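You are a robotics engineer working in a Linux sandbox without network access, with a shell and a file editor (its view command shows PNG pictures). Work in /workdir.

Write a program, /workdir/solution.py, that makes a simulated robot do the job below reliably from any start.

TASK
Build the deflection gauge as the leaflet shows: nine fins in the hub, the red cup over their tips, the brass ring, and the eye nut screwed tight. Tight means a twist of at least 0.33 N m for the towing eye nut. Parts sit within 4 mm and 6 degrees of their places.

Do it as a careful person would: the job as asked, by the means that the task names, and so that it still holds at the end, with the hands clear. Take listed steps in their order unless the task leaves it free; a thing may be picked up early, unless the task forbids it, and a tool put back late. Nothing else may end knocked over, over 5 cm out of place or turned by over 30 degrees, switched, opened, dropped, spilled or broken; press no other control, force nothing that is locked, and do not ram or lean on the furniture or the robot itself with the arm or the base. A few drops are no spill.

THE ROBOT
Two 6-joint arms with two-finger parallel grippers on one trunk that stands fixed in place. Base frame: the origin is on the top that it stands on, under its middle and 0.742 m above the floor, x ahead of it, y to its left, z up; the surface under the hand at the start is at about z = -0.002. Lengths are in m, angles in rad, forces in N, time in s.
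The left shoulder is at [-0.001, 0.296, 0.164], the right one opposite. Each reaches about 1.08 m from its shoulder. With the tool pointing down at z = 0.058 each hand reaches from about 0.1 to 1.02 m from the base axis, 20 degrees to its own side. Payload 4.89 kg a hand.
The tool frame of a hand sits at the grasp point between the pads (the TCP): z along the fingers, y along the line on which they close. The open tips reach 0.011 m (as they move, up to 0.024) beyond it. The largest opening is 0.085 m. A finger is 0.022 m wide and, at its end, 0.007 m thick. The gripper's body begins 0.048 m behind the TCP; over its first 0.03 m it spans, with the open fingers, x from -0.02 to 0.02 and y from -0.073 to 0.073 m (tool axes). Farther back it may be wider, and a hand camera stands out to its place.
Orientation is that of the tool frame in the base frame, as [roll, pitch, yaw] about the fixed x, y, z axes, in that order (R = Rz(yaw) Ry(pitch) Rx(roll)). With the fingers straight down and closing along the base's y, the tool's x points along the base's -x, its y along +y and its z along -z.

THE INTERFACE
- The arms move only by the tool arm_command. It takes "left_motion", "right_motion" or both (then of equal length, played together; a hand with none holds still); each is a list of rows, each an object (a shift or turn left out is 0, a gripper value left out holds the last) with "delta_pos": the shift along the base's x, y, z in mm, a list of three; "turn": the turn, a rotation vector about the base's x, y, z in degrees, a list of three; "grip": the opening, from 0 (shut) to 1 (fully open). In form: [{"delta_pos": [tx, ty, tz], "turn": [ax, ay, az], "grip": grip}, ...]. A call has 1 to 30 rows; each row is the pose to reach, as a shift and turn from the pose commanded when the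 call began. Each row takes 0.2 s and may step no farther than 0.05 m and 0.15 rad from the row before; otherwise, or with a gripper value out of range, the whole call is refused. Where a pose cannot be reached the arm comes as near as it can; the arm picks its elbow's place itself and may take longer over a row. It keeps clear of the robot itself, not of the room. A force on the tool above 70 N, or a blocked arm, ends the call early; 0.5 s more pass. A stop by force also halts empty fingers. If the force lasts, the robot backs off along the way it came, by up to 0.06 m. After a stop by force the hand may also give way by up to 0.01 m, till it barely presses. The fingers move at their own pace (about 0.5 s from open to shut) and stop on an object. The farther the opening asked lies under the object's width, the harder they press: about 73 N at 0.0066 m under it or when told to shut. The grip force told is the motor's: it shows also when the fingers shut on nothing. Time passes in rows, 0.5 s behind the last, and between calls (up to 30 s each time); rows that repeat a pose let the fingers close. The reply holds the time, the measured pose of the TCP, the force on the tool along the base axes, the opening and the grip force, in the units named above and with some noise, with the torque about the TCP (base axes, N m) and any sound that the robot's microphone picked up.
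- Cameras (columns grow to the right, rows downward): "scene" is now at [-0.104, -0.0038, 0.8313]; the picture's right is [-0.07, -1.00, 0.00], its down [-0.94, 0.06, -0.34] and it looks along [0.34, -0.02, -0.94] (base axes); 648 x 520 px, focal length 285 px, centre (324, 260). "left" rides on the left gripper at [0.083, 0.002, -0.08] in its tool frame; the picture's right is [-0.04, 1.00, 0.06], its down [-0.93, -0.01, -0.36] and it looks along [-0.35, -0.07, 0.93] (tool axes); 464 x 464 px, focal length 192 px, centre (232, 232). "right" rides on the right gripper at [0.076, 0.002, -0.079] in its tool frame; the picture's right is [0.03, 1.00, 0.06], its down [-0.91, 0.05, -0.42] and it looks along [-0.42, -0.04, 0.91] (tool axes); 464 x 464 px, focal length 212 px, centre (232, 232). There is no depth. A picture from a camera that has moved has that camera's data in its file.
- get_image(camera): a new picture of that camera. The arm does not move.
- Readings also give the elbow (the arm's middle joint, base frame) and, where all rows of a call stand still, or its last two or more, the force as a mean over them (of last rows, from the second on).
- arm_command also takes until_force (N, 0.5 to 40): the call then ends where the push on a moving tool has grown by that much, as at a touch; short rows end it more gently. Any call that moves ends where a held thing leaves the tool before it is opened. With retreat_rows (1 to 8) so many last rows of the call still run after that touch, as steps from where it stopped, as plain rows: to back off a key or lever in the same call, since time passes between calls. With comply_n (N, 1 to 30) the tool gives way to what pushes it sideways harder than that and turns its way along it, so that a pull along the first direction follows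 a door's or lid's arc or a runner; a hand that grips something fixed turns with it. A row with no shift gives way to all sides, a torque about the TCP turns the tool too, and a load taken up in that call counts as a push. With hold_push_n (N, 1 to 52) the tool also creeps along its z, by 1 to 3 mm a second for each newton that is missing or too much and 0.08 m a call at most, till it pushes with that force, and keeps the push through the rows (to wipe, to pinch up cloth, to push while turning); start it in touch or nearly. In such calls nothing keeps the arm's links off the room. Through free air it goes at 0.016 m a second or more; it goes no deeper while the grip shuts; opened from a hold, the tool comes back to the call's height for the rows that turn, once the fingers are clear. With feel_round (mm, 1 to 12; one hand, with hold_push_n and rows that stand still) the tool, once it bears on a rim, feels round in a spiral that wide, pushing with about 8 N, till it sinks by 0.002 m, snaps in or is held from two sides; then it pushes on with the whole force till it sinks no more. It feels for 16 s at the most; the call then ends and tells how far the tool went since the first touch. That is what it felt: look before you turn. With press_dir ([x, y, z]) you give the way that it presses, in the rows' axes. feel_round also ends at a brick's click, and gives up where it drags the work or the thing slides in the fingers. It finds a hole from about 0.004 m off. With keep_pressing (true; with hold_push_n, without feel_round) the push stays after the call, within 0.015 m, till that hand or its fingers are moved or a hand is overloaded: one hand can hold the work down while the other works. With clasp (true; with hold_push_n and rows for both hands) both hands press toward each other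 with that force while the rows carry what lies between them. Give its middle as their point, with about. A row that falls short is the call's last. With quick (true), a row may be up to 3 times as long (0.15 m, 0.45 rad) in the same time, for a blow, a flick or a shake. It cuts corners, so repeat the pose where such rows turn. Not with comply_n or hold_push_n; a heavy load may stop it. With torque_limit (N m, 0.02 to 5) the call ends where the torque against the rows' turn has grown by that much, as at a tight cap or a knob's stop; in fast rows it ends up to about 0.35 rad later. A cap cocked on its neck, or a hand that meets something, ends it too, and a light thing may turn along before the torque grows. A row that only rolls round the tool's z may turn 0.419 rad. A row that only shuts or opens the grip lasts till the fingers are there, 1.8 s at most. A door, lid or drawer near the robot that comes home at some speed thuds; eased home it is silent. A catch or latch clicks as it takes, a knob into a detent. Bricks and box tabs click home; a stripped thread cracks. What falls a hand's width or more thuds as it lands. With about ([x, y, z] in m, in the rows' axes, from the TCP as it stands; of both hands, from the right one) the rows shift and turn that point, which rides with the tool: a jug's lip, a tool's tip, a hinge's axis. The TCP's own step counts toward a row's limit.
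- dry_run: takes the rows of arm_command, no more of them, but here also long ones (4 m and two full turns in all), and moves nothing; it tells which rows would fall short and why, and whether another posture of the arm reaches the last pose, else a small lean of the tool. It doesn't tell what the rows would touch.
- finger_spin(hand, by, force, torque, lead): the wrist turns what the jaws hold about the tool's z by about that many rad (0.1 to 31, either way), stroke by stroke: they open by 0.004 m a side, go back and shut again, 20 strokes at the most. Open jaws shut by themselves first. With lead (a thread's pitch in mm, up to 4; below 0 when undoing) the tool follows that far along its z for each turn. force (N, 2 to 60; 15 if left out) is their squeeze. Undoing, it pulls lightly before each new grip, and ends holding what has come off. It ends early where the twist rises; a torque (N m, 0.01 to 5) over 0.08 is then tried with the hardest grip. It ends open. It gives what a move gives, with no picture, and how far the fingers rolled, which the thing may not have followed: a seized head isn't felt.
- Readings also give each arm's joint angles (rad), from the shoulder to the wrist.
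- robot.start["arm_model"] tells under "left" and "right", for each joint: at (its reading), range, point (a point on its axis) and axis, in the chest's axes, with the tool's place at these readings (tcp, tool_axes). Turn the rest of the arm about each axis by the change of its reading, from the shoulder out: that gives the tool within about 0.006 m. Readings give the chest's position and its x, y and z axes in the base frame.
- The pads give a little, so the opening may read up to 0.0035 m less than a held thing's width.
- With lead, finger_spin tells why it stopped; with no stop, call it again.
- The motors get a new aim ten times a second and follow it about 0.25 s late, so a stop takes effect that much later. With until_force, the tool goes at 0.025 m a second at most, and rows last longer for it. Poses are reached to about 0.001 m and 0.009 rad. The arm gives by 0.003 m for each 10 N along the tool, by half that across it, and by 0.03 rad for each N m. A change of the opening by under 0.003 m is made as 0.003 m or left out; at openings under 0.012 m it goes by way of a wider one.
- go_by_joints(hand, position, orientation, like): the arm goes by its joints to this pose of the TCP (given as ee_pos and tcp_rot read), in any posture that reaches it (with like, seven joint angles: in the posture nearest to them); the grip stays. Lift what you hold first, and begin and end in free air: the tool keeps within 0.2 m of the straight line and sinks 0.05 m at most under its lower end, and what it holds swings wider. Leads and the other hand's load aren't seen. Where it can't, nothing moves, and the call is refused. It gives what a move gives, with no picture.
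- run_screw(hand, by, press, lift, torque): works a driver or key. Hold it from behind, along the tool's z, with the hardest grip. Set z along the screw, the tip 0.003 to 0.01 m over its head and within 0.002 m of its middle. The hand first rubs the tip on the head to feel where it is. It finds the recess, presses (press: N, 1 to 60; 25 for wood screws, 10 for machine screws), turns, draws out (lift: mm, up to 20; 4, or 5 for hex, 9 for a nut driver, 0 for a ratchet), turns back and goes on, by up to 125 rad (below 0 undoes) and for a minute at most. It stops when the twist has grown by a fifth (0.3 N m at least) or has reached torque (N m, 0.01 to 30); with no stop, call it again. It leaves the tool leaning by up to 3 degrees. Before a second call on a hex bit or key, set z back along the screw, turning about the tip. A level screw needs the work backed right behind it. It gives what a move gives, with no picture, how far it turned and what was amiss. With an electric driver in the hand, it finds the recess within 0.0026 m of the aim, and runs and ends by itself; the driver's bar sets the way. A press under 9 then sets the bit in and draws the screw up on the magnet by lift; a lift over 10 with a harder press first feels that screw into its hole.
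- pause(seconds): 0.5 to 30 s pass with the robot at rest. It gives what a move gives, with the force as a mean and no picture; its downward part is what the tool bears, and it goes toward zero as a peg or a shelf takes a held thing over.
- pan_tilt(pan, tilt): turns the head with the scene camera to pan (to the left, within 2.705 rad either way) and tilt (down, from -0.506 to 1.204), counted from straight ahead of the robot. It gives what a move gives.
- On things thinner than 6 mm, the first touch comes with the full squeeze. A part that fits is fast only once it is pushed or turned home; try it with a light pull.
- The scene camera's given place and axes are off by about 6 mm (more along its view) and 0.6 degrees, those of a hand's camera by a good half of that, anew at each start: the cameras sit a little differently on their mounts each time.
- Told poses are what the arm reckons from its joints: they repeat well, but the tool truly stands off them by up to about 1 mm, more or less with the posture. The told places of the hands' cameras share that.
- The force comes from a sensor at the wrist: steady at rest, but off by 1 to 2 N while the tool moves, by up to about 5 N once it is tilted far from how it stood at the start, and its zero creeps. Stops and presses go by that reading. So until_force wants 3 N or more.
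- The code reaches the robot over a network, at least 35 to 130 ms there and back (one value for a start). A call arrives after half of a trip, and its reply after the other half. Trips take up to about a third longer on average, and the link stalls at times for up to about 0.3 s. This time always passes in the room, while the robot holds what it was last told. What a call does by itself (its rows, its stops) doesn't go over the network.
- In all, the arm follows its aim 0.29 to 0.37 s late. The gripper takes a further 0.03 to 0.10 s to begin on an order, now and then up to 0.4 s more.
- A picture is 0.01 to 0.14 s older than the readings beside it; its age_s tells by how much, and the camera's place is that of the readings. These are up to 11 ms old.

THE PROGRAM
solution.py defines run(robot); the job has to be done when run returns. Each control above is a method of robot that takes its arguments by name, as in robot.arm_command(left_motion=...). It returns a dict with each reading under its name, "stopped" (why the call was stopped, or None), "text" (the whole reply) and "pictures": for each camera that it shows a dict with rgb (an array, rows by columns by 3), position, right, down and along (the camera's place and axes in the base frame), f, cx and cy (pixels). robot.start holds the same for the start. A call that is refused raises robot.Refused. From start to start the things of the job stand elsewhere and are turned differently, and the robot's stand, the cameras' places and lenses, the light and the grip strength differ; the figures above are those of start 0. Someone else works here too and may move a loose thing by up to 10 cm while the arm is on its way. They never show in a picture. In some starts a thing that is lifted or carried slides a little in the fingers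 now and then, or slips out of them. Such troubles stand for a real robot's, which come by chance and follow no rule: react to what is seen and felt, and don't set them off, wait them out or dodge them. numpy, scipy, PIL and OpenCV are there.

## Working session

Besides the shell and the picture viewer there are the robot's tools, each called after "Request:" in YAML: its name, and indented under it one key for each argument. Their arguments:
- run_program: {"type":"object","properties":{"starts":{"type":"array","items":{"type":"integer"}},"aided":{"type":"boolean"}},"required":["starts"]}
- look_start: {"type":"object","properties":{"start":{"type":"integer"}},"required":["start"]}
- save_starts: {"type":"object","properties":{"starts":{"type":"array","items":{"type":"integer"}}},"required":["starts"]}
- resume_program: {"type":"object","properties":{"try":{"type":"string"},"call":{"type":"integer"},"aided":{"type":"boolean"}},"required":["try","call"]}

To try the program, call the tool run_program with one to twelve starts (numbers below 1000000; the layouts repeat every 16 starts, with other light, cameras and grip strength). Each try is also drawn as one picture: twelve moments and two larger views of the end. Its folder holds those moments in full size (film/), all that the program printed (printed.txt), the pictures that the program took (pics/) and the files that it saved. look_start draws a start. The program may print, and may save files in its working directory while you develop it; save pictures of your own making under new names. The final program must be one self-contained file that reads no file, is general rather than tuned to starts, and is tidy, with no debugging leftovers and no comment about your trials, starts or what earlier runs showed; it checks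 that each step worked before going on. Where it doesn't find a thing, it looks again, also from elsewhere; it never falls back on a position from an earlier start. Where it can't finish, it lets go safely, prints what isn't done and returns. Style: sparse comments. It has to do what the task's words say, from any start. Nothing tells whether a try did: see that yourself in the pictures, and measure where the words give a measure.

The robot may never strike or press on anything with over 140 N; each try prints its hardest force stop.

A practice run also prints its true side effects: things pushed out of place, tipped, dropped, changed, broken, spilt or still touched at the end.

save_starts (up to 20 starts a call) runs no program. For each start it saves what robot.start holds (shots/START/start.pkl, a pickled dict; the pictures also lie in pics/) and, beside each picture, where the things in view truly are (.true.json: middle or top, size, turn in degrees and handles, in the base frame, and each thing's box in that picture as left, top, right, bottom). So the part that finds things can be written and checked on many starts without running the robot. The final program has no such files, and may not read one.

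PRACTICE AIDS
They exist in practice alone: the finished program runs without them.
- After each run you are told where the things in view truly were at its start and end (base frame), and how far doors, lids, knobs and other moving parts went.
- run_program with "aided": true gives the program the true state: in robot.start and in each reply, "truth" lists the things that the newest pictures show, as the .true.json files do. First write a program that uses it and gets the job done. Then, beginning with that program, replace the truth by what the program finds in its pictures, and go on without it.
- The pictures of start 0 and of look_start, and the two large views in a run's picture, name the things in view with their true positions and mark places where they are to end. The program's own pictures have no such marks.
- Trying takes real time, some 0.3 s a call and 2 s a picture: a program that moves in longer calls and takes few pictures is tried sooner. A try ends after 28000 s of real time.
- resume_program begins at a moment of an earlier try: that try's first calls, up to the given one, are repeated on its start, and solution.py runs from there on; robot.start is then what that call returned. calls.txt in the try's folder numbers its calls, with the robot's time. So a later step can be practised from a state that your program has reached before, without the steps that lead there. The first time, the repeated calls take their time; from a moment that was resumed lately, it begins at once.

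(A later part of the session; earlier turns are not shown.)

```bash
cd /workdir && cat src/i_job.py
```

```text
# ---------------------------------------------------------------- the job

def way_in(T):
    """The tool's poses on its way to a grasp."""
    return [T @ pose(-Z * back) for back in (0.07, 0.045, 0.02, 0.0)]


def way_out(thing):
    """The shift that takes a thing out of its slot or off the bench."""
    return 0.05 * (thing.T[:3, 2] if thing.upright else Z)


def tightness(space, poses):
    """A cost that grows as the arm's way through the poses gets narrower or nearer to its limits."""
    rows = space.straight(poses)
    leeway, robot_gap = (-1.0, -1.0) if rows is None else space.margins(rows)
    if leeway < 0.001:
        return np.inf
    out = np.hypot(*(chain("right", rows)[0][:, 3, :2] - SHOULDER[:2]).T).min()
    limit = np.minimum(rows - JOINT_LOW, JOINT_HIGH - rows).min()
    return np.maximum([0.01 - leeway, 0.035 - robot_gap, 0.22 - out, 0.15 - limit], 0) @ (150, 30, 20, 5)


def passing(part):
    return [grasp._replace(seating=False) for grasp in part.passing_grasps()]


def in_pad_plane(T):
    """What is left of a small offset in the tool's frame once the pads have shut."""
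    return pose(T[:3, 3] * (1, 0, 1), turn(turn_vector(T[:3, :3]) * Y))


PITCH, TWIST = 0.00175, 0.6


class Job(Cell):
    POKES = np.array([(0, 0), (7, 0), (-7, 0), (0, 6), (0, -6), (14, 0), (-14, 0), (8, 6), (-8, -6), (8, -6), (-8, 6)]) * 1e-4

    def way_down(self, part, hold, seat):
        """The tool's poses on the way to a seat: well clear of it, just above its mouth, and home."""
        if isinstance(part, Fin):
            shifts = (0.018, 0, 0.07), (0, 0, SLOT_DEPTH * part.size + 0.005), (0, 0, 0)
        else:
            mouth = STUD_TOP * part.size - seat[2, 3]
            shifts = Z * (mouth + 0.03), Z * (mouth + 0.004), Z * 0
        return [self.hub.T @ seat @ pose(shift) @ inverse(hold) for shift in shifts]

    def ways_to_seat(self, arm, part, hold, opening):
        space = arm.space(opening, [part], alone=True)
        loaded = arm.space(opening, [self.hub] + self.seated(), part, hold, alone=True)
        options = []
        for cost, seat in self.seats(part):
            poses = self.way_down(part, hold, seat)
            cost += tightness(space, poses)
            if cost < np.inf and tightness(loaded, poses) < np.inf:
                q = joints_for(arm.hand, poses[0])
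                unwound = abs(q[5] * MIRROR[arm.hand][1] + 2.7) if part is self.nut else 0.0
                options += [(cost + unwound + 0.2 * joint_travel(q, arm.joints), seat)] * int(arm.can_swing(q[0]))
        return sorted(options, key=first)

    def ways_to_grip(self, thing, grasps, arms, lift):
        options = []
        for arm in arms:
            spaces = {opening: arm.space(opening, [thing], alone=not arm.other.load)
                      for opening in {grasp.opening for grasp in grasps}}
            for grasp in grasps:
                poses = way_in(thing.T @ grasp.T)
                cost = grasp.cost + tightness(spaces[grasp.opening], poses + [shifted(poses[-1], lift)])
                if cost < np.inf:
                    q = joints_for(arm.hand, poses[0])
                    options += [(cost + 0.3 * joint_travel(q, arm.joints), arm, thing, grasp)] * int(arm.can_swing(q[0]))
        return sorted(options, key=first)

    def take(self, arm, thing, grasp):
        """Goes over a thing, looks at it once more and shuts the fingers on it; False if there is no way to it."""
        if not arm.reach(way_in(thing.T @ grasp.T), grasp.opening):
            return False
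        before, seen = thing.T, thing if thing.seat is None else self.hub
        if not self.sight(seen, arm.picture()) and arm.other.load is not thing:
            self.lose(seen)
        if gap(before @ grasp.T, thing.T @ grasp.T)[0] > 0.006:
            raise Mishap(f"the {thing.name} has shifted")
        poses = way_in(thing.T @ grasp.T)
        arm.move(poses[1], 0.01)
        if arm.move(poses[-1], 0.005, until_force=5):
            arm.grip(0.0)
            if abs(arm.width - grasp.width) < 0.0025:
                arm.carry(thing, in_pad_plane(inverse(arm.tool) @ poses[-1]) @ inverse(grasp.T))
                arm.seating = grasp.seating
                return True
            arm.grip(grasp.opening)
        arm.move(poses[0], 0.01)
        raise Mishap(f"the fingers did not get hold of the {thing.name}")

    def let_go(self, arm, play=0.012):
        arm.carry(None)
        arm.grip(arm.width + play)
        arm.move(way_in(arm.tool)[0], 0.01)

    def meeting(self, giver, part, hold, opening):
        """A pose of the part in the air and a grasp with which the other hand can take it over and seat it."""
        taker, given, best = giver.other, hand_balls(opening), (np.inf, None)

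        def apart(grasp):
            taking = hand_balls(grasp.opening)
            between = apply(hold @ grasp.T, taking[:, :3])[:, None] - given[:, :3]
            return (np.linalg.norm(between, axis=-1) - taking[:, 3:] - given[:, 3]).min()

        grasps = sorted((grasp for grasp in part.grasps() if apart(grasp) > 0.001), key=lambda grasp: grasp.cost)[:8]
        grasps = [grasp for grasp in grasps if self.ways_to_seat(taker, part, inverse(grasp.T), grasp.opening)]
        grasps = grasps or [grasp for grasp in passing(part) if apart(grasp) > 0.001]
        giving = giver.space(opening, load=part, hold=hold, alone=True)
        for grasp in itertools.islice(itertools.cycle(grasps), 300):
            a, b = inverse(hold)[:3, 2], grasp.T[:3, 2]
            R = axes_from(-Z, Y * MIRROR[giver.hand]) @ axes_from(a + b + self.rng.normal(0, 0.1, 3), a - b).T
            T = pose(self.rng.uniform((0.12, -0.25, 0.1), (0.34, 0.25, 0.42)), turn(self.rng.normal(0, 0.35, 3)) @ R)
            poses = way_in(T @ inverse(hold))
            cost = tightness(giving, poses) + T[2, 3]
            if cost < best[0]:
                q = joints_for(giver.hand, poses[-1])
                taking = Space(taker.hand, hand_balls(grasp.opening), giving.room, arm_solids(giver.hand, q, opening)[:-2])
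                cost += tightness(taking, way_in(T @ grasp.T))
                if cost < best[0]:
                    cost += 30 * max(0.0, 0.03 - min(giving.leeway(q), taking.leeway(joints_for(taker.hand, T @ grasp.T))))
                    best = min(best, (cost, (T, grasp)), key=first)
        return best[1]

    def hand_over(self, giver):
        part = giver.load
        for _ in range(4):
            meeting = self.meeting(giver, part, giver.hold, giver.width + 0.012)
            if meeting and giver.reach(way_in(meeting[0] @ inverse(giver.hold))[::-1]):
                self.measure_hold(giver, giver.picture())
                if self.take(giver.other, part, meeting[1]):
                    self.let_go(giver)
                    return giver.other
        raise Mishap(f"the {part.name} cannot be passed to the other hand")

    def fetch(self, parts):
        """Picks up one of the parts, unless one is held already, and gives the arm that can seat it."""
        arm = next((arm for arm in self.arms.values() if arm.load in parts), None) or self.pick_up(parts)
        for _ in range(4):
            if arm.seating and self.ways_to_seat(arm, arm.load, arm.hold, arm.width + 0.012):
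                return arm
            arm = self.hand_over(arm)
        raise Mishap(f"neither hand can bring the {arm.load.name} to its place")

    def pick_up(self, parts):
        for seating in (True, False):
            options = []
            for part in parts:
                grasps = part.grasps() + ([] if seating else passing(part))
                grips = self.ways_to_grip(part, grasps, self.free_arms(), way_out(part))
                # parts near the hub go first, and so do fins whose grip leaves no room for their neighbours there
                late = 5 * min(np.linalg.norm((part.centre - self.hub.centre)[:2]), 0.2)
                late += 10 * any(grasp.T[0, 2] < 0.05 for *_, grasp in grips)
                for cost, arm, _, grasp in grips[:24 // len(parts) + 3]:
                    ways = self.ways_to_seat(arm, part, inverse(grasp.T), grasp.opening) if seating else [(0.0,)]
                    options += [(cost + late + way[0], arm, part, grasp) for way in ways[:1]]
            for _, arm, part, grasp in sorted(options, key=first)[:12]:
                if (seating or self.meeting(arm, part, inverse(grasp.T), grasp.opening)) and self.take(arm, part, grasp):
                    arm.shift(way_out(part), 0.008)
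                    return arm
        part = min(parts, key=lambda part: part.upright)
        for shift in self.ways_into_open(part):
            grasps = part.sliding_grasps(self.bench + 0.0015) + part.pushes(self.bench + 0.0015, unit(shift))
            if self.carry_low(part, grasps, shift, 0.0005):
                self.lose(part, "had to be slid into the open")
        raise Mishap(f"no hand can get at the {part.name}")

    def ways_into_open(self, part):
        """Free shifts along the bench, first those that leave a hand the most room above a part."""
        solids, points = self.solids([part]) + FIXED, part.balls(part.T)[:, :3]
        middle, options = BENCH_AREA.mean(0), []
        for shift in np.vstack([spokes(16)[1:] * length for length in (0.03, 0.06, 0.09)]):
            gaps = solid_distances(points + np.linspace(0, 1, 10)[:, None, None] * shift, solids).min((1, 2))
            out = [np.linalg.norm((place[:2] - middle) * (1, 0.4)) for place in (part.centre, part.centre + shift)]
            if out[1] < max(out[0], 0.13) and gaps.min() >= min(gaps[0] - 0.001, 0.004):
                room = solid_distances(part.centre + shift + np.outer((0, 0.1, 0.2), Z), solids).min(1) + (0.05, 0, 0)
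                options.append((0.1 * out[1] - room.min(), shift))
        return [shift for _, shift in sorted(options, key=first)[:12]]

    def carry_low(self, thing, grasps, shift, lift):
        """Moves a thing by a shift just above the bench; False if no hand can."""
        for _, arm, _, grasp in self.ways_to_grip(thing, grasps, self.free_arms(), shift)[:30]:
            T = thing.T @ grasp.T
            onward = line(T, shifted(T, shift), 0.015) + way_in(shifted(T, shift))[::-1]
            space = arm.space(grasp.opening, [thing], alone=True)
            if tightness(space, onward) < tightness(space, [T]) + 0.7 and self.take(arm, thing, grasp):
                start = thing.T
                try:
                    arm.shift(Z * lift, 0.003)
                    arm.shift(shift, 0.005, until_force=10)
                    arm.shift(-Z * lift, 0.0015)
                finally:
                    self.put(thing, shifted(start, (thing.T - start)[:3, 3] * (1, 1, 0)))
                    self.let_go(arm, grasp.opening - grasp.width)
                return True
        return False

    def slid(self, arm, view):
        """The best fit of a load that may have slid or swung between the pads."""
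        part, blockers, pads = arm.load, self.blockers([arm.load]), arm.tool @ pose(Z * 0.01)
        slack = Slack(pads, (0.003, 0.0003 if view.hand == arm.hand else 0.001, 0.003), (0.002, 0.06, 0.002))
        guesses = [shifted(part.T, -Z * drop) for drop in np.arange(5) * 0.007]
        guesses += [turned_about(T, pads[:3, 3], pads[:3, 1] * swing)
                    for T in guesses[:3:2] for swing in (-0.4, -0.2, 0.2, 0.4)]
        fits = [Fit(part.shape, T, part.size, slack, [view], blockers).search().refine() for T in guesses]
        return max(fits, key=lambda fit: fit.score - 0.15 * gap(fit.T, part.T)[1])

    def measure_hold(self, arm, view):
        fit = self.slid(arm, view)
        if fit.score > 0.35:
            arm.carry(arm.load, in_pad_plane(inverse(arm.tool) @ fit.T @ inverse(arm.hold)) @ arm.hold)

    def trim_hold(self, arm, view):
        """Lets the load share the errors of the view in which the hub was measured."""
        part, slack = arm.load, Slack(arm.tool, (0.0005, 0.0003, 0.0003), 0.002)
        fit = Fit(part.shape, part.T, part.size, slack, [view], self.blockers([part])).refine((2.5, 1.5))
        arm.carry(part, inverse(arm.tool) @ fit.T)

    def bring(self, arm, doubtful):
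        """Takes the load over its seat and aligns it there by eye; gives the seat."""
        part = arm.load
        if doubtful:
            across = arm.tool[:3, 1]
            view = arm.other.look(part.centre, 0.02, (0.17, 0.22, 0.3), lambda back: abs(back @ across) - 0.55, [part])
            self.measure_hold(arm, view or arm.picture())
        for _, seat in self.ways_to_seat(arm, part, arm.hold, arm.width + 0.012)[:4]:
            if arm.reach(self.way_down(part, arm.hold, seat)):
                view = arm.picture()
                if not self.sight(self.hub, view):
                    self.lose(self.hub)
                if not doubtful and gap(self.slid(arm, view).T, part.T)[0] > 0.0025:
                    return self.bring(arm, True)
                self.trim_hold(arm, view)
                return seat
        raise Mishap(f"there is no free way to the hub with the {part.name}")

    def lower(self, arm, home, heights, force):
        """Lowers the tool through heights above a pose till it bears; gives the height at which it did."""
        if arm.move(shifted(home, Z * heights[0]), 0.005, until_force=4):
            arm.play([shifted(home, Z * height) for height in heights], until_force=force)
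        return arm.tool[2, 3] - home[2, 3]

    def seat_part(self, parts, push_home):
        arm = self.fetch(parts)
        for attempt in range(3):
            seat = self.bring(arm, attempt > 0)
            clear, mouth, home = self.way_down(arm.load, arm.hold, seat)
            if push_home(arm, home, mouth[2, 3] - home[2, 3], attempt):
                arm.load.seat = seat
                return arm
            arm.shift(Z * max(0.003, mouth[2, 3] - arm.tool[2, 3]), 0.005)
            arm.move(clear, 0.01)
        raise Mishap(f"the {arm.load.name} does not go into its place")

    def poke_fin(self, arm, home, mouth, attempt):
        heights = np.concatenate([mouth - MM * np.arange(10), np.linspace(mouth - 0.012, 0.003, 5), 0.002 - MM * np.arange(13)])
        for offset in self.POKES[:len(self.POKES) if attempt else 1]:
            height = self.lower(arm, shifted(home, arm.load.T[:3, :2] @ offset), heights, 3.5)
            if height < mouth - 0.011 or height > mouth:
                return abs(height) < 0.003 and bool(self.now["stopped"])
            arm.shift(Z * 0.005, 0.005)
        return False

    def slide_on(self, arm, home, mouth, _):
        """Lowers a round part over the shaft, giving way to where the shaft pushes it."""
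        free, height = arm.reads("contact_force"), mouth
        for _ in range(6):
            height = self.lower(arm, home, np.linspace(height, -0.007, int(min(height / MM + 7, 28))), 5)
            if height < 0.002 or height > mouth:
                return abs(height + 0.001) < 0.003 and bool(self.now["stopped"])
            push = (arm.reads("contact_force") - free) * (1, 1, 0)
            home, height = shifted(home, unit(push) * min(0.0003 * np.linalg.norm(push), 0.0008)), height + 0.002
            arm.shift(Z * 0.003, 0.003)
        return False

    def leave(self, arm, T):
        """Lets go of a seated part and makes sure that it stays in a pose."""
        part = arm.load
        self.let_go(arm)
        part.T = T
        if not self.sight(part, arm.picture()):
            if not any(self.sight(part, view) for view in self.look_about(part.centre, 0.02, 2, (0.2, 0.28), self.group(self.hub))):
                self.lose(part, "did not stay in its place")
        part.T = T

    def set_part(self, parts, push_home):
        arm = self.seat_part(parts, push_home)
        self.leave(arm, self.hub.T @ arm.load.seat)

    def set_fins(self, count):
        while sum(fin.seat is not None for fin in self.fins) < count:
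            self.set_part([fin for fin in self.fins if fin.seat is None], self.poke_fin)

    def set_round(self, part):
        if part.seat is None:
            self.set_part([part], self.slide_on)

    def roll(self, arm, angle, lead=PITCH, **options):
        """Turns the tool about the nut's axis; an angle over zero screws in."""
        axis, shares = self.nut.T[:3, 3], np.linspace(0, 1, int(abs(angle) / 0.115) + 3)[1:]
        return arm.play([shifted(turned_about(arm.tool, axis, -Z * angle * share), -Z * lead * angle * share / (2 * np.pi))
                         for share in shares], **options)

    def catch_thread(self, arm, home, mouth, _):
        """Sets the nut on the stud and turns it; tells whether it then holds against a light pull."""
        free, unwound = arm.reads("contact_force"), arm.roll_left
        height = self.lower(arm, home, mouth - MM * np.arange(16), 4)
        if height > mouth - 0.001 or not self.now["stopped"]:
            return False
        if all(self.roll(arm, unwound / 2, hold_push_n=6, torque_limit=0.25) for _ in range(2)):
            sunk = arm.tool[2, 3]
            arm.shift(Z * 0.006, MM, until_force=12)
            if arm.tool[2, 3] < sunk + 0.0015:
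                arm.relax(free)
                return True
        for share in (0.5, 1.0):
            self.roll(arm, (arm.roll_left - unwound) * share)
        return False

    def steady(self, arm):
        """Takes hold of a fin, so that the gauge cannot turn with the nut."""
        options = [way for fin in self.fins for way in self.ways_to_grip(fin, fin.steadying_grasps(), [arm], 0 * Z)]
        if not any(self.take(*option[1:]) for option in sorted(options, key=first)[:12]):
            raise Mishap("the other hand cannot get at a fin to steady the gauge")

    def regrip(self, arm):
        """Takes the nut anew, half a turn back; gives what the wrist reads without a twist."""
        held = arm.tool
        arm.grip(0.06)
        arm.move(held)
        self.roll(arm, -np.pi, 0.0)
        untwisted = arm.reads("moment")[2]
        arm.grip(0.0)
        return untwisted

    def pull_tight(self, arm, untwisted):
        while arm.roll_left > 0.1:
            self.roll(arm, 0.05)
            if arm.reads("moment")[2] - untwisted >= TWIST:
                return True
        return False

    def screw_nut(self):
        arm = self.holder(self.nut) if self.nut.seat is not None else self.seat_part([self.nut], self.catch_thread)
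        if not arm.other.load:
            self.steady(arm.other)
        untwisted, snug = 0.0, False
        for _ in range(40):
            if arm.roll_left < 2.0:
                untwisted = self.regrip(arm)
            if snug and self.pull_tight(arm, untwisted):
                break
            snug = not snug and not self.roll(arm, min(arm.roll_left, np.pi), torque_limit=0.2)
        else:
            raise Mishap("the eye nut does not get tight")

    def check_nut(self):
        arm = self.holder(self.nut)
        self.measure_hold(arm, arm.picture())
        if self.nut.T[2, 3] - (self.hub.T @ self.nut.seat)[2, 3] > 0.0035:
            raise Mishap("the eye nut binds above its seat")

    def set_down(self, arm):
        """Lowers a loose part into a rack's free slot, or else onto a free spot of the bench."""
        part, space = arm.load, arm.space(arm.width + 0.012, [arm.load], alone=True)
        options = [(-1.0, T @ inverse(arm.hold)) for T, seat in self.berths(part) if seat is None]
        spots = level_grid((0.1, -0.3), (0.35, 0.31), 0.04, self.bench + 0.02).reshape(-1, 3)
        depth = max(apply(inverse(arm.tool), part.faces)[..., 2].max(), 0.027)
        for spot, clearance in zip(spots, solid_distances(spots, self.solids([part]) + FIXED).min(1)):
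            options += [(-clearance, tool_down(spot + Z * (depth - 0.02), yaw)) for yaw in np.arange(4) * np.pi / 2]
        for _, T in sorted(options, key=first)[:60]:
            poses = [shifted(T, Z * height) for height in (0.07, 0.03, 0.0)]
            if tightness(space, poses) < np.inf and arm.reach(poses):
                self.poke_fin(arm, T, 0.03, isinstance(part, Fin))
                return

    def stand_back(self):
        """Lets go of whatever is held, setting a loose part down first, and lifts both hands clear."""
        for arm in sorted(self.arms.values(), key=lambda arm: arm.load is not self.nut):
            if arm.load and arm.load.seat is None and arm.load is not arm.other.load:
                self.set_down(arm)
            if arm.load:
                self.let_go(arm, 0.03 if arm.load is self.nut else 0.012)
        for arm in self.arms.values():
            arm.rise()

    def place_hub(self):
        """Moves the hub a little if the fins and hands would have no room around it."""
        hub, size = self.hub, self.hub.size
        others = [thing for thing in self.things if thing is not hub and thing.seat is None]
        fixed = FIXED + [solid for thing in others if isinstance(thing, Leaflet) for solid in thing.solids()]
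        loose = [solid for thing in others for solid in thing.solids()]
        hands = [drum(*part.centre[:2], 0, 0.15, 0.06) for part in (self.cup, self.ring, self.nut) if part in others]
        around = np.vstack([spokes(18) * out + Z * up for out, up in (
            (0.075 * size, 0.06 * size), (0.075 * size + 0.012, 0.125 * size), (0.05 * size + 0.1, 0.143 * size + 0.09),
            (0.05 * size + 0.118, 0.143 * size + 0.16))])
        base, start, options = spokes(18) * HUB_RADIUS * size + Z * 0.008, hub.T[:3, 3], []
        for place in [start, *level_grid((0.13, -0.16), (0.27, 0.161), 0.01, start[2]).reshape(-1, 3)]:
            gaps = solid_distances(np.linspace(start, place, 12)[:, None] + base, fixed + loose).min((1, 2))
            if gaps.min() >= min(gaps[0] - 0.001, 0.006):
                lack = [max(0.0, need - solid_distances(place + around, solids).min())
                        for solids, need in ((fixed, 0.025), (loose + hands, 0.012))]
                cost = 30 * lack[0] + 6 * lack[1] + 3 * max(0.0, abs(place[1]) - 0.1) + np.linalg.norm(place - start)
                options.append((cost + 0.1 * (place is not start), place - start))
        for _, shift in sorted(options, key=first)[:10]:
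            if not shift.any() or self.carry_low(hub, hub.grasps(), shift, 0.011):
                return

    def attempt(self, step, seeking=True):
        """Tries a step a few times; tells whether it got done."""
        for _ in range(6):
            try:
                while seeking and self.missing:
                    self.search(next(iter(self.missing)))
                step()
                return True
            except (Mishap, self.robot.Refused) as mishap:
                print(f"Trouble: {mishap}.")
        return False

    def steps(self):
        return [("finding the parts", self.survey),
                ("making room around the hub", self.place_hub),
                *((f"fin {k}", functools.partial(self.set_fins, k)) for k in range(1, FINS + 1)),
                ("the red cup", lambda: self.set_round(self.cup)),
                ("the brass ring", lambda: self.set_round(self.ring)),
                ("tightening the eye nut", self.screw_nut),
                ("seating the eye nut on the ring", self.check_nut)]


def run(robot):
    job = Job(robot)
    steps = job.steps()
    try:
        while steps and job.attempt(steps[0][1]):
            del steps[0]
    finally:
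        undone = [name for name, _ in steps] + ["standing back"] * (not job.attempt(job.stand_back, seeking=False))
        print(f"Not done: {', '.join(undone)}." if undone else "The gauge is built and the eye nut is tight.")
```

```bash
cd /workdir && cat src/g_arm.py src/h_cell.py
```

```text
# ---------------------------------------------------------------- moving the arms

HIGH = 0.35
GIVE = np.array([0.15, 0.15, 0.3]) * MM  # for each newton on a tool that points down


class Mishap(Exception):
    """A step that went wrong; another attempt may mend it."""


def eased(hand, a, b):
    """Calls' worth of tool poses that lead from one posture to another, each ending at rest."""
    count = 2
    while count < 29:
        t = np.linspace(0, 1, count + 1)[:, None]
        poses = chain(hand, a + (b - a) * (0.4 * t + 0.6 * t * t * (3 - 2 * t)))[1]
        excess = np.max([np.divide(gap(A, B), (0.046, 0.14)) for A, B in zip(poses, poses[1:])])
        if excess <= 1:
            if max(gap(poses[0], T)[1] for T in poses) > 2.8:
                break
            return [list(poses[1:])]
        count = max(count + 1, int(count * excess))
    return eased(hand, a, (a + b) / 2) + eased(hand, (a + b) / 2, b)


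class Arm:
    CAMERA, GAZE = np.array([0.08, 0, -0.08]), unit((-0.2, 0, 1))

    def __init__(self, cell, hand):
        self.cell, self.hand = cell, hand
        self.mount, self.seating, self.blocked = np.eye(4), True, []
        self.load = self.hold = self.least_width = None

    @property
    def other(self):
        return self.cell.arms[OTHER[self.hand]]

    def reads(self, name):
        return np.array(self.cell.now[f"{self.hand}_{name}"], float)

    @property
    def tool(self):
        return pose(self.reads("ee_pos"), Rotation.from_euler("xyz", self.reads("tcp_rot")).as_matrix())

    @property
    def joints(self):
        return np.delete(self.reads("joint angles"), 2)

    @property
    def width(self):
        return float(np.clip(self.reads("width"), 0, FULL_OPEN))

    @property
    def roll_left(self):
        """How far the wrist can still turn clockwise."""
        return 2.85 - self.joints[5] * MIRROR[self.hand][1]

    def balls(self, q=None):
        centres, radii = arm_balls(self.hand, self.joints if q is None else q, hand_balls(self.width))
        return np.column_stack([centres[0], radii])

    def carry(self, thing, hold=None):
        self.load, self.hold, self.least_width = thing, hold, 0.5 * self.width
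        if thing:
            thing.T = self.tool @ hold

    def space(self, opening=None, skip=(), load=None, hold=None, alone=False):
        """The room for this arm; alone leaves out the other arm, which can step aside."""
        load, hold, other = load or self.load, self.hold if hold is None else hold, self.other
        balls = hand_balls(self.width if opening is None else opening)
        if load and load not in skip:
            balls = np.vstack([balls, load.balls(hold)])
        robot = [] if alone else arm_solids(other.hand, other.joints, other.width)
        return Space(self.hand, balls, self.cell.room([load, *skip]), robot, self.blocked)

    def rows(self, poses, opening=None):
        start, rows, last = self.tool, [], np.zeros(3)
        for T in poses:
            vector = turn_vector(T[:3, :3] @ start[:3, :3].T)
            turns = vector + np.array([[-1], [0], [1]]) * 2 * np.pi * unit(vector)
            last = turns[np.linalg.norm(turns - last, axis=1).argmin()]
            rows.append({"delta_pos": ((T - start)[:3, 3] / MM).tolist(), "turn": np.degrees(last).tolist()})
            if opening is not None:
                rows[-1]["grip"] = float(np.clip(opening / FULL_OPEN, 0, 1))
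        return {f"{self.hand}_motion": rows}

    def play(self, poses, opening=None, **options):
        """Leads the tool through poses; tells whether it got to their end without a stop."""
        self.cell.now = self.cell.robot.arm_command(**self.rows([*poses, poses[-1]], opening), **options)
        for arm in self.cell.arms.values():
            if arm.load:
                thing, thing.T = arm.load, arm.tool @ arm.hold
                if arm.width < arm.least_width:
                    arm.carry(None)
                    self.cell.lose(thing, "slipped out of the fingers")
        return not self.cell.now["stopped"]

    def move(self, T, step=0.02, **options):
        distance, angle = gap(self.tool, T)
        return self.play(line(self.tool, T, max(step, distance / 28), max(0.1, angle / 28)), **options)

    def shift(self, by, step=0.02, **options):
        return self.move(shifted(self.tool, by), step, **options)

    def relax(self, free):
        """Gives way to the force that the tool has taken up since its sensor read free."""
        self.shift((self.reads("contact_force") - free) * GIVE)

    def grip(self, opening):
        if abs(opening - self.width) > 0.002:
            self.play([self.tool] * 3, opening)

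    def can_follow(self, way, onward):
        some = way[::-1][::int(np.ceil(len(way) / (30 - len(onward))))][::-1]
        try:
            return "every row" in self.cell.robot.dry_run(**self.rows([*some, *onward]))["text"]
        except self.cell.robot.Refused:
            return False

    def travel(self, q, onward=()):
        """Goes to a posture by a free way, if there is one and the onward poses can follow."""
        space = self.space()
        if self.load:  # a load may slide down on the way
            lower = inverse(self.tool) @ shifted(self.load.T, -Z * 0.02)
            space.tool_balls = np.vstack([space.tool_balls, self.load.balls(lower)])
        corners = space.path(self.joints, q, self.cell.rng)
        if corners is None:
            return False
        calls = [poses for a, b in zip(corners, corners[1:]) for poses in eased(self.hand, a, b)]
        if not self.can_follow(list(itertools.chain(*calls)), onward):
            return False
        self.follow(calls)
        return True

    def rise(self):
        for height in (HIGH + 0.05, HIGH, HIGH - 0.07):
            q = joints_for(self.hand, shifted(self.tool, Z * (height - self.tool[2, 3])))
            if self.tool[2, 3] > height - 0.02 or q is not None and self.space().admits(q, self.joints, 0.015) and self.travel(q):
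                return

    def follow(self, calls):
        """Plays a planned way; where something unseen blocks it, backs off and shuns that spot from then on."""
        for poses in calls:
            way = [self.tool] + line(self.tool, poses[0], 0.045, 0.14) + poses[1:]
            if not self.play(way[1:]) or gap(self.tool, way[-1])[0] > 0.008:
                k = max(1, np.argmin([np.dot(gap(self.tool, T), (1, 0.2)) for T in way]))
                self.blocked += [q for q in (joints_for(self.hand, T) for T in way[k:k + 4]) if q is not None]
                self.move(way[max(k - 2, 0)])
                raise Mishap(f"the {self.hand} arm was held up on its way")

    def reach(self, poses, opening=None):
        """Goes to the first of some poses, with the other arm out of the way of them all."""
        space = self.space(opening, alone=True)
        rows = space.straight(poses)
        if rows is None or not self.can_swing(rows[0, 0]):
            return False
        if not self.other.load and not self.other.make_room(*arm_balls(self.hand, rows, space.tool_balls)):
            return False
        if not self.travel(rows[0], poses[1:] + [shifted(poses[-1], 0.003 * out) for out in spokes(4)[1:]]):
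            return False
        if opening is not None:
            self.grip(opening)
        return True

    def can_swing(self, to):
        """Whether the low shoulder clears the things on the bench while the first joint turns to an angle."""
        rows = np.tile(self.joints, (int(abs(to - self.joints[0]) / 0.08) + 2, 1))
        rows[:, 0] = np.linspace(rows[0, 0], to, len(rows))
        centres, radii = arm_balls(self.hand, rows, np.zeros((0, 4)))
        gaps = (solid_distances(centres[:, :5], self.cell.room([self.load])) - radii[:5, None]).min(1)
        return np.all(gaps >= np.minimum(0.006, gaps[0] - 0.001))

    def make_room(self, centres, radii):
        """Steps away from where the other arm's balls will be."""
        def clearance(q):
            return min((solid_distances(centres, arm_solids(self.hand, q, self.width)) - radii[:, None]).min(), 0.08)

        now, space = self.joints, self.space()
        if clearance(now) > 0.05:
            return True
        rests = [np.array([q1, q2, q3, q2 + q3, np.pi / 2, 0.9 * now[5]])
                 for q1 in (now[0], *np.arange(-1.2, 1.7, 0.2)) if self.can_swing(q1)
                 for q2, q3 in ((-0.6, 2.0), (-0.3, 1.5), (-0.6, 1.6), (0, 1.1), (-0.4, 1.0))]
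        rests = [q for q in rests if clearance(q) > max(clearance(now) + 0.005, 0.012) and space.leeway(q) > 0.008]
        rests.sort(key=lambda q: joint_travel(q, now) - 30 * clearance(q))
        return any(self.travel(q) for q in rests[:5]) or clearance(now) > 0.012

    def picture(self):
        picture = self.cell.robot.get_image(camera=self.hand)["pictures"][self.hand]
        return View(picture, self.hand, self.mount, np.vstack([self.balls(), self.other.balls()]))

    def look(self, point, radius, distances, merit, skip=()):
        """A view of what lies around a point, from a direction of high merit; None if there is no room for it."""
        space, now, options = self.space(), self.joints, []
        screens, around = self.cell.solids(skip) + space.robot, point + spokes(8) * radius
        for rise, out, distance in itertools.product((0.15, 0.5, 0.85, 1.2), spokes(10)[1:], distances):
            back = np.cos(rise) * out + np.sin(rise) * Z
            eye = point + back * distance
            rays = around + np.arange(0.04, distance, 0.01)[:, None, None] * unit(eye - around)
            shown = (solid_distances(rays, screens).min((0, 2)) > 0.003).mean()
            if merit(back) > 0 and shown > 0.4:
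                for roll in spokes(8)[1:]:
                    R = axes_from(Z, -back) @ axes_from(roll, Z) @ axes_from(X, self.GAZE).T
                    q = joints_for(self.hand, pose(eye - R @ self.CAMERA, R))
                    if q is not None:
                        options.append((0.5 * joint_travel(q, now) + 4 * distance - 2 * merit(back) - 3 * shown, q))
        options.sort(key=first)
        free = (q for _, q in options if space.admits(q, now, 0.018) and self.can_swing(q[0]) and self.sees(q, point))
        return self.picture() if any(self.travel(q) for q in itertools.islice(free, 4)) else None

    def sees(self, q, point):
        eye = apply(tool_at(self.hand, q), self.CAMERA)
        rays = unit(point + spokes(4) * 0.015 - eye)
        return ball_ranges(eye, rays, np.vstack([self.balls(q), FIXED_BALLS])).min() > np.linalg.norm(point - eye)


# ---------------------------------------------------------------- what is where

def lookout(hand, q1, out, target, roll):
    """A posture with the given first joint whose camera looks from high up toward a target."""
    ahead, side = np.array([np.cos(q1), np.sin(q1), 0]), np.array([-np.sin(q1), np.cos(q1), 0])
    wrist = (SHOULDER * (1, 1, 0) + SIDE_STEP * side + out * ahead + (HIGH + HAND) * Z) * MIRROR[hand]
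    lean = np.cross(-Z, unit(target - wrist))
    z = turn(unit(lean) * min(np.arcsin(np.linalg.norm(lean)), 0.6)) @ -Z
    q = joints_for(hand, pose((*(wrist + HAND * z)[:2], HIGH), axes_from(-ahead * MIRROR[hand], z)))
    return None if q is None else np.append(q[:5], roll)


class Cell:
    """The robot and what it knows of the bench."""

    def __init__(self, robot):
        self.robot, self.now, self.rng = robot, robot.start, np.random.default_rng(0)
        self.arms = {hand: Arm(self, hand) for hand in HANDS}
        self.bench, self.bounds, self.things, self.missing = -0.005, BOUNDS, [], {}
        self.hub, self.fins, self.cup, self.ring, self.nut = None, [], None, None, None

    def solids(self, skip=()):
        return [solid for thing in self.things if thing not in skip for solid in thing.solids()]

    def room(self, skip=()):
        """The bench, the things on it, and the space in which a missing thing may well be."""
        unknown = [drum(x, y, 0, high, radius) for thing, (x, y, _) in self.missing.items() for high, radius in thing.scatter]
        return [block(pose(Z * (self.bench - 0.05)), (2, 2, 0.05))] + self.bounds + unknown + self.solids(skip)

    def seated(self):
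        return [thing for thing in self.things if thing.seat is not None]

    def racks(self):
        return [thing for thing in self.things if isinstance(thing, Rack)]

    def fins_at(self, T):
        return [fin for fin in self.fins if fin in self.things and not self.holder(fin) and gap(T, fin.T)[0] < 0.012]

    def group(self, thing):
        """A thing and the parts that sit on it."""
        if isinstance(thing, Rack):
            return [thing] + [fin for slot in thing.slots for fin in self.fins_at(thing.T @ slot)]
        return [thing] + (self.seated() if thing is self.hub else [])

    def whole_shape(self, thing):
        return sum((part.shape.placed(grown(inverse(thing.T) @ part.T, 1 / thing.size)) for part in self.group(thing)), Shape())

    def free_arms(self):
        return [arm for arm in self.arms.values() if not arm.load]

    def holder(self, thing):
        return next((arm for arm in self.arms.values() if arm.load is thing), None)

    def seats(self, part):
        """Poses on the hub where the part may go next, each with a cost."""
        if not isinstance(part, Fin):
            height = {self.cup: CUP_SEAT, self.ring: RING_SEAT, self.nut: NUT_SEAT}[part]
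            return [(0.0, T) for T in spun(pose(Z * height * part.size), 16)]
        slots = [grown(seat, part.size) for seat in HUB_SEATS]
        filled = [any(fin.seat is not None and np.allclose(fin.seat, T) for fin in self.fins) for T in slots]
        return [(0.0 if filled[k - 1] or not any(filled) else 3.0 if filled[(k + 1) % FINS] else 6.0, slots[k])
                for k in range(FINS) if not filled[k]]

    def fold(self):
        """Lifts both hands high and draws them in, without sweeping the shoulders over the bench."""
        for arm in self.arms.values():
            arm.shift(Z * max(0.0, HIGH - arm.tool[2, 3]), 0.03, opening=0.016)
        for arm in self.arms.values():
            q, usual = arm.joints, joints_for(arm.hand, arm.tool)
            folded = np.array([q[0], -0.6, 2.0, 1.4, np.pi / 2, np.clip(q[5], -2.9, 2.9)])
            if usual is not None and np.abs(usual - q).max() < 0.1 and q[0] < 1.1:
                arm.follow(eased(arm.hand, q, folded))
                continue
            for folded[0] in (q[0], min(q[0], 1.0)):
                T = tool_at(arm.hand, folded)
                self.now = self.robot.go_by_joints(
                    hand=arm.hand, position=T[:3, 3].tolist(), like=np.insert(folded, 2, 0).tolist(),
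                    orientation=Rotation.from_matrix(T[:3, :3]).as_euler("xyz").tolist())

    def look_round(self, arm):
        views, q1 = [], arm.joints[0]
        rolls = np.linspace(2.6, -2.6, 7) * (1 if arm.joints[5] > 0 else -1)
        for roll, out, y in zip(rolls, (0.25, 0.5, 0.25, 0.38, 0.25, 0.5, 0.25), (-0.25, -0.25, 0, 0.25, -0.3, 0, 0.2)):
            for more in (0, 0.04, -0.05, 0.08, -0.1):
                q = lookout(arm.hand, q1, out + more, (0.17, y, 0) * MIRROR[arm.hand], roll)
                if q is not None and abs(q[1]) < 0.7 and arm.space().leeway(np.linspace(arm.joints, q, 20)) > 0.015:
                    calls = eased(arm.hand, arm.joints, q)
                    arm.follow(calls[:-1] + [calls[-1] + calls[-1][-1:]])
                    views.append(arm.picture())
                    break
        return views

    def survey(self):
        self.fold()
        views, self.things = [], []
        for least_q1 in (-np.pi, 0.3, 0.9):
            heights = []
            for arm in self.arms.values():
                if arm.joints[0] < least_q1:
                    arm.travel(np.array([least_q1, -0.5, 1.9, 1.4, np.pi / 2, arm.joints[5]]))
                views += self.look_round(arm)
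                heights.append(calibrate([view for view in views if view.hand == arm.hand], self.bench))
            self.bench = np.average([z for z, _ in heights], weights=[matches + 1 for _, matches in heights])
            hub, leaflet = find_hub(views, self.bench), find_leaflet(views, *bare_bench(views, self.bench))
            size = hub.size if hub.score > 0.35 else 0.96
            racks = find_racks(views, self.bench, size)
            self.hub, self.fins = Hub(hub.T, size), [Fin(fit.T, size) for rack in racks for fit in rack[1:]]
            self.things = [Rack(rack[0].T, size, len(rack) - 1) for rack in racks] + self.fins
            self.things += [self.hub] * int(hub.score > 0.35)
            if leaflet.score > 0.18:
                self.things.append(Leaflet(leaflet.T, leaflet.size))
                self.bounds = BOUNDS + self.things[-1].surroundings()
            if self.hub in self.things and len(self.fins) >= FINS:
                break
        else:
            raise Mishap("the hub or some of the fins are nowhere to be seen")
        self.cup, self.ring, self.nut = (kind(pose((0.1, 0, self.bench)), size) for kind in (Cup, Ring, Nut))
        self.missing = {part: part.centre for part in (self.cup, self.ring, self.nut) if not self.find(part, views, BENCH_AREA)}

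    def look_about(self, point, radius, count, distances, skip, facing=Z):
        """Views from several sides of what lies around a point."""
        def merit(back):
            novelty = min([0.8] + [np.linalg.norm(back - unit(view.eye - point)) for view in views])
            return novelty * (back[2] > 0.7 and abs(back @ facing) > 0.45)

        views = []
        for _ in range(count):
            arms = sorted(self.arms.values(), key=lambda arm: (bool(arm.load), np.linalg.norm(arm.tool[:3, 3] - point)))
            views += itertools.islice(filter(None, (arm.look(point, radius, distances, merit, skip) for arm in arms)), 1)
        return views

    def find(self, thing, views, area):
        """Seeks a thing in the free slots, then on the bench; tells whether it was found."""
        group, size, berths = self.group(thing), thing.size, self.berths(thing)
        blockers, is_fin = self.blockers(group), isinstance(thing, Fin)
        fits = [Fit(thing.shape, T, size, in_slot(T, size, 0.08), views, blockers).search().refine() for T, _ in berths]
        found = [(0.0, None)] + [(worth_of(fit, thing), fit.T) for fit in fits]
        if not is_fin or max(map(first, found)) < 0.4:
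            fits = find_loose(thing, self.whole_shape(thing), views, self.bench, area, self.solids(group) + FIXED, blockers)
            found += [(worth_of(fit, thing) - 0.08 * is_fin, fit.T) for fit in fits]
        worth, best = max(found, key=first)
        if worth < 0.4:
            return False
        self.put(thing, best)
        thing.seat = next((seat for T, seat in berths if np.all(np.less(gap(T, thing.T), (0.003, 0.07)))), None)
        if thing not in self.things:
            self.things.append(thing)
        return True

    def berths(self, thing):
        """Poses off the bench into which a thing may have fallen, each with its seat if that is on the hub."""
        if isinstance(thing, Fin):
            slots = [rack.T @ slot for rack in self.racks() for slot in rack.slots]
            slots = [T for T in slots if self.fins_at(T) in ([], [thing])]
            return [(T, None) for T in slots] + [(self.hub.T @ seat, seat) for _, seat in self.seats(thing)]
        return [(self.hub.T @ seat, seat) for _, seat in self.seats(thing)[:1]] if thing in (self.cup, self.ring) else []

    def review(self, views):
        """Follows racks that the views show to have been shifted."""
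        for rack in self.racks():
            shape, blockers = self.whole_shape(rack), self.blockers(self.group(rack))
            fit = Fit(shape, rack.T, rack.size, on_bench(rack.T, 0.004, 0.04), views, blockers).search().refine()
            if fit.count > 150 and fit.score > 0.35:
                self.put(rack, fit.T)
            elif fit.count > 150:
                self.find(rack, views, rack.centre[:2] + [[-0.15], [0.15]])

    def search(self, thing):
        """Looks for a thing where it was last, then all over the bench."""
        for arm in self.arms.values():
            arm.rise()
        last, views, skip = np.append(self.missing[thing][:2], self.bench + 0.03), [], self.group(thing)
        spots = [np.array([x, y, last[2]]) for x in (0.05, 0.29) for y in (-0.36, -0.12, 0.12, 0.36)]
        for spot in [last] + sorted(spots, key=lambda spot: np.linalg.norm(spot - last)):
            views = views[-2:] + self.look_about(spot, 0.07, 3 if spot is last else 2, (0.26, 0.33, 0.4), skip)
            if views:
                self.review(views)
            if views and self.find(thing, views, spot[:2] + [[-0.14], [0.14]]):
                facing, radius = (thing.T[:3, 1], 0.04) if isinstance(thing, Fin) else (Z, 0.02)
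                close = self.look_about(thing.centre, radius, 2, (0.18, 0.24, 0.32, 0.4), skip, facing)
                close += nearest_views(views, thing.centre, 3 - len(close))
                if self.find(thing, close, thing.centre[:2] + [[-0.03], [0.03]]):
                    del self.missing[thing]
                    return
                self.things.remove(thing)
        raise Mishap(f"the {thing.name} is nowhere to be seen")

    def put(self, thing, T):
        change = T @ inverse(thing.T)
        for part in self.group(thing):
            part.T = change @ part.T
        thing.T = T

    def blockers(self, skip):
        return np.vstack([thing.faces for thing in self.things if thing not in skip])

    def sight(self, thing, view):
        """Brings a thing's pose up to date from one close view; tells whether the thing is there."""
        if self.holder(thing):
            slack = Slack(pose(thing.centre), 0.0015, 0.03)
        elif isinstance(thing, Fin) and thing.upright:
            slack = in_slot(thing.T, thing.size, 0.02)
        else:
            slack = on_bench(pose(thing.centre), 0.003, 0.08)
        fit = Fit(self.whole_shape(thing), thing.T, thing.size, slack, [view], self.blockers(self.group(thing)))
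        if worth_of(fit.search((4, 2, 1)).refine(), thing) < 0.3:
            return False
        self.put(thing, fit.T)
        if thing is self.hub:  # the fins have play, so only the hub's own edges tell its exact place
            fit = Fit(HUB_BASE, thing.T, thing.size, on_bench(thing.T, 0.001, 0.02), [view], self.blockers([thing]))
            self.put(thing, fit.refine((2.5, 1.5)).T)
        return True

    def lose(self, thing, how="is no longer where it was"):
        thing.seat = None
        self.things.remove(thing)
        self.missing[thing] = thing.centre
        raise Mishap(f"the {thing.name} {how}")
```

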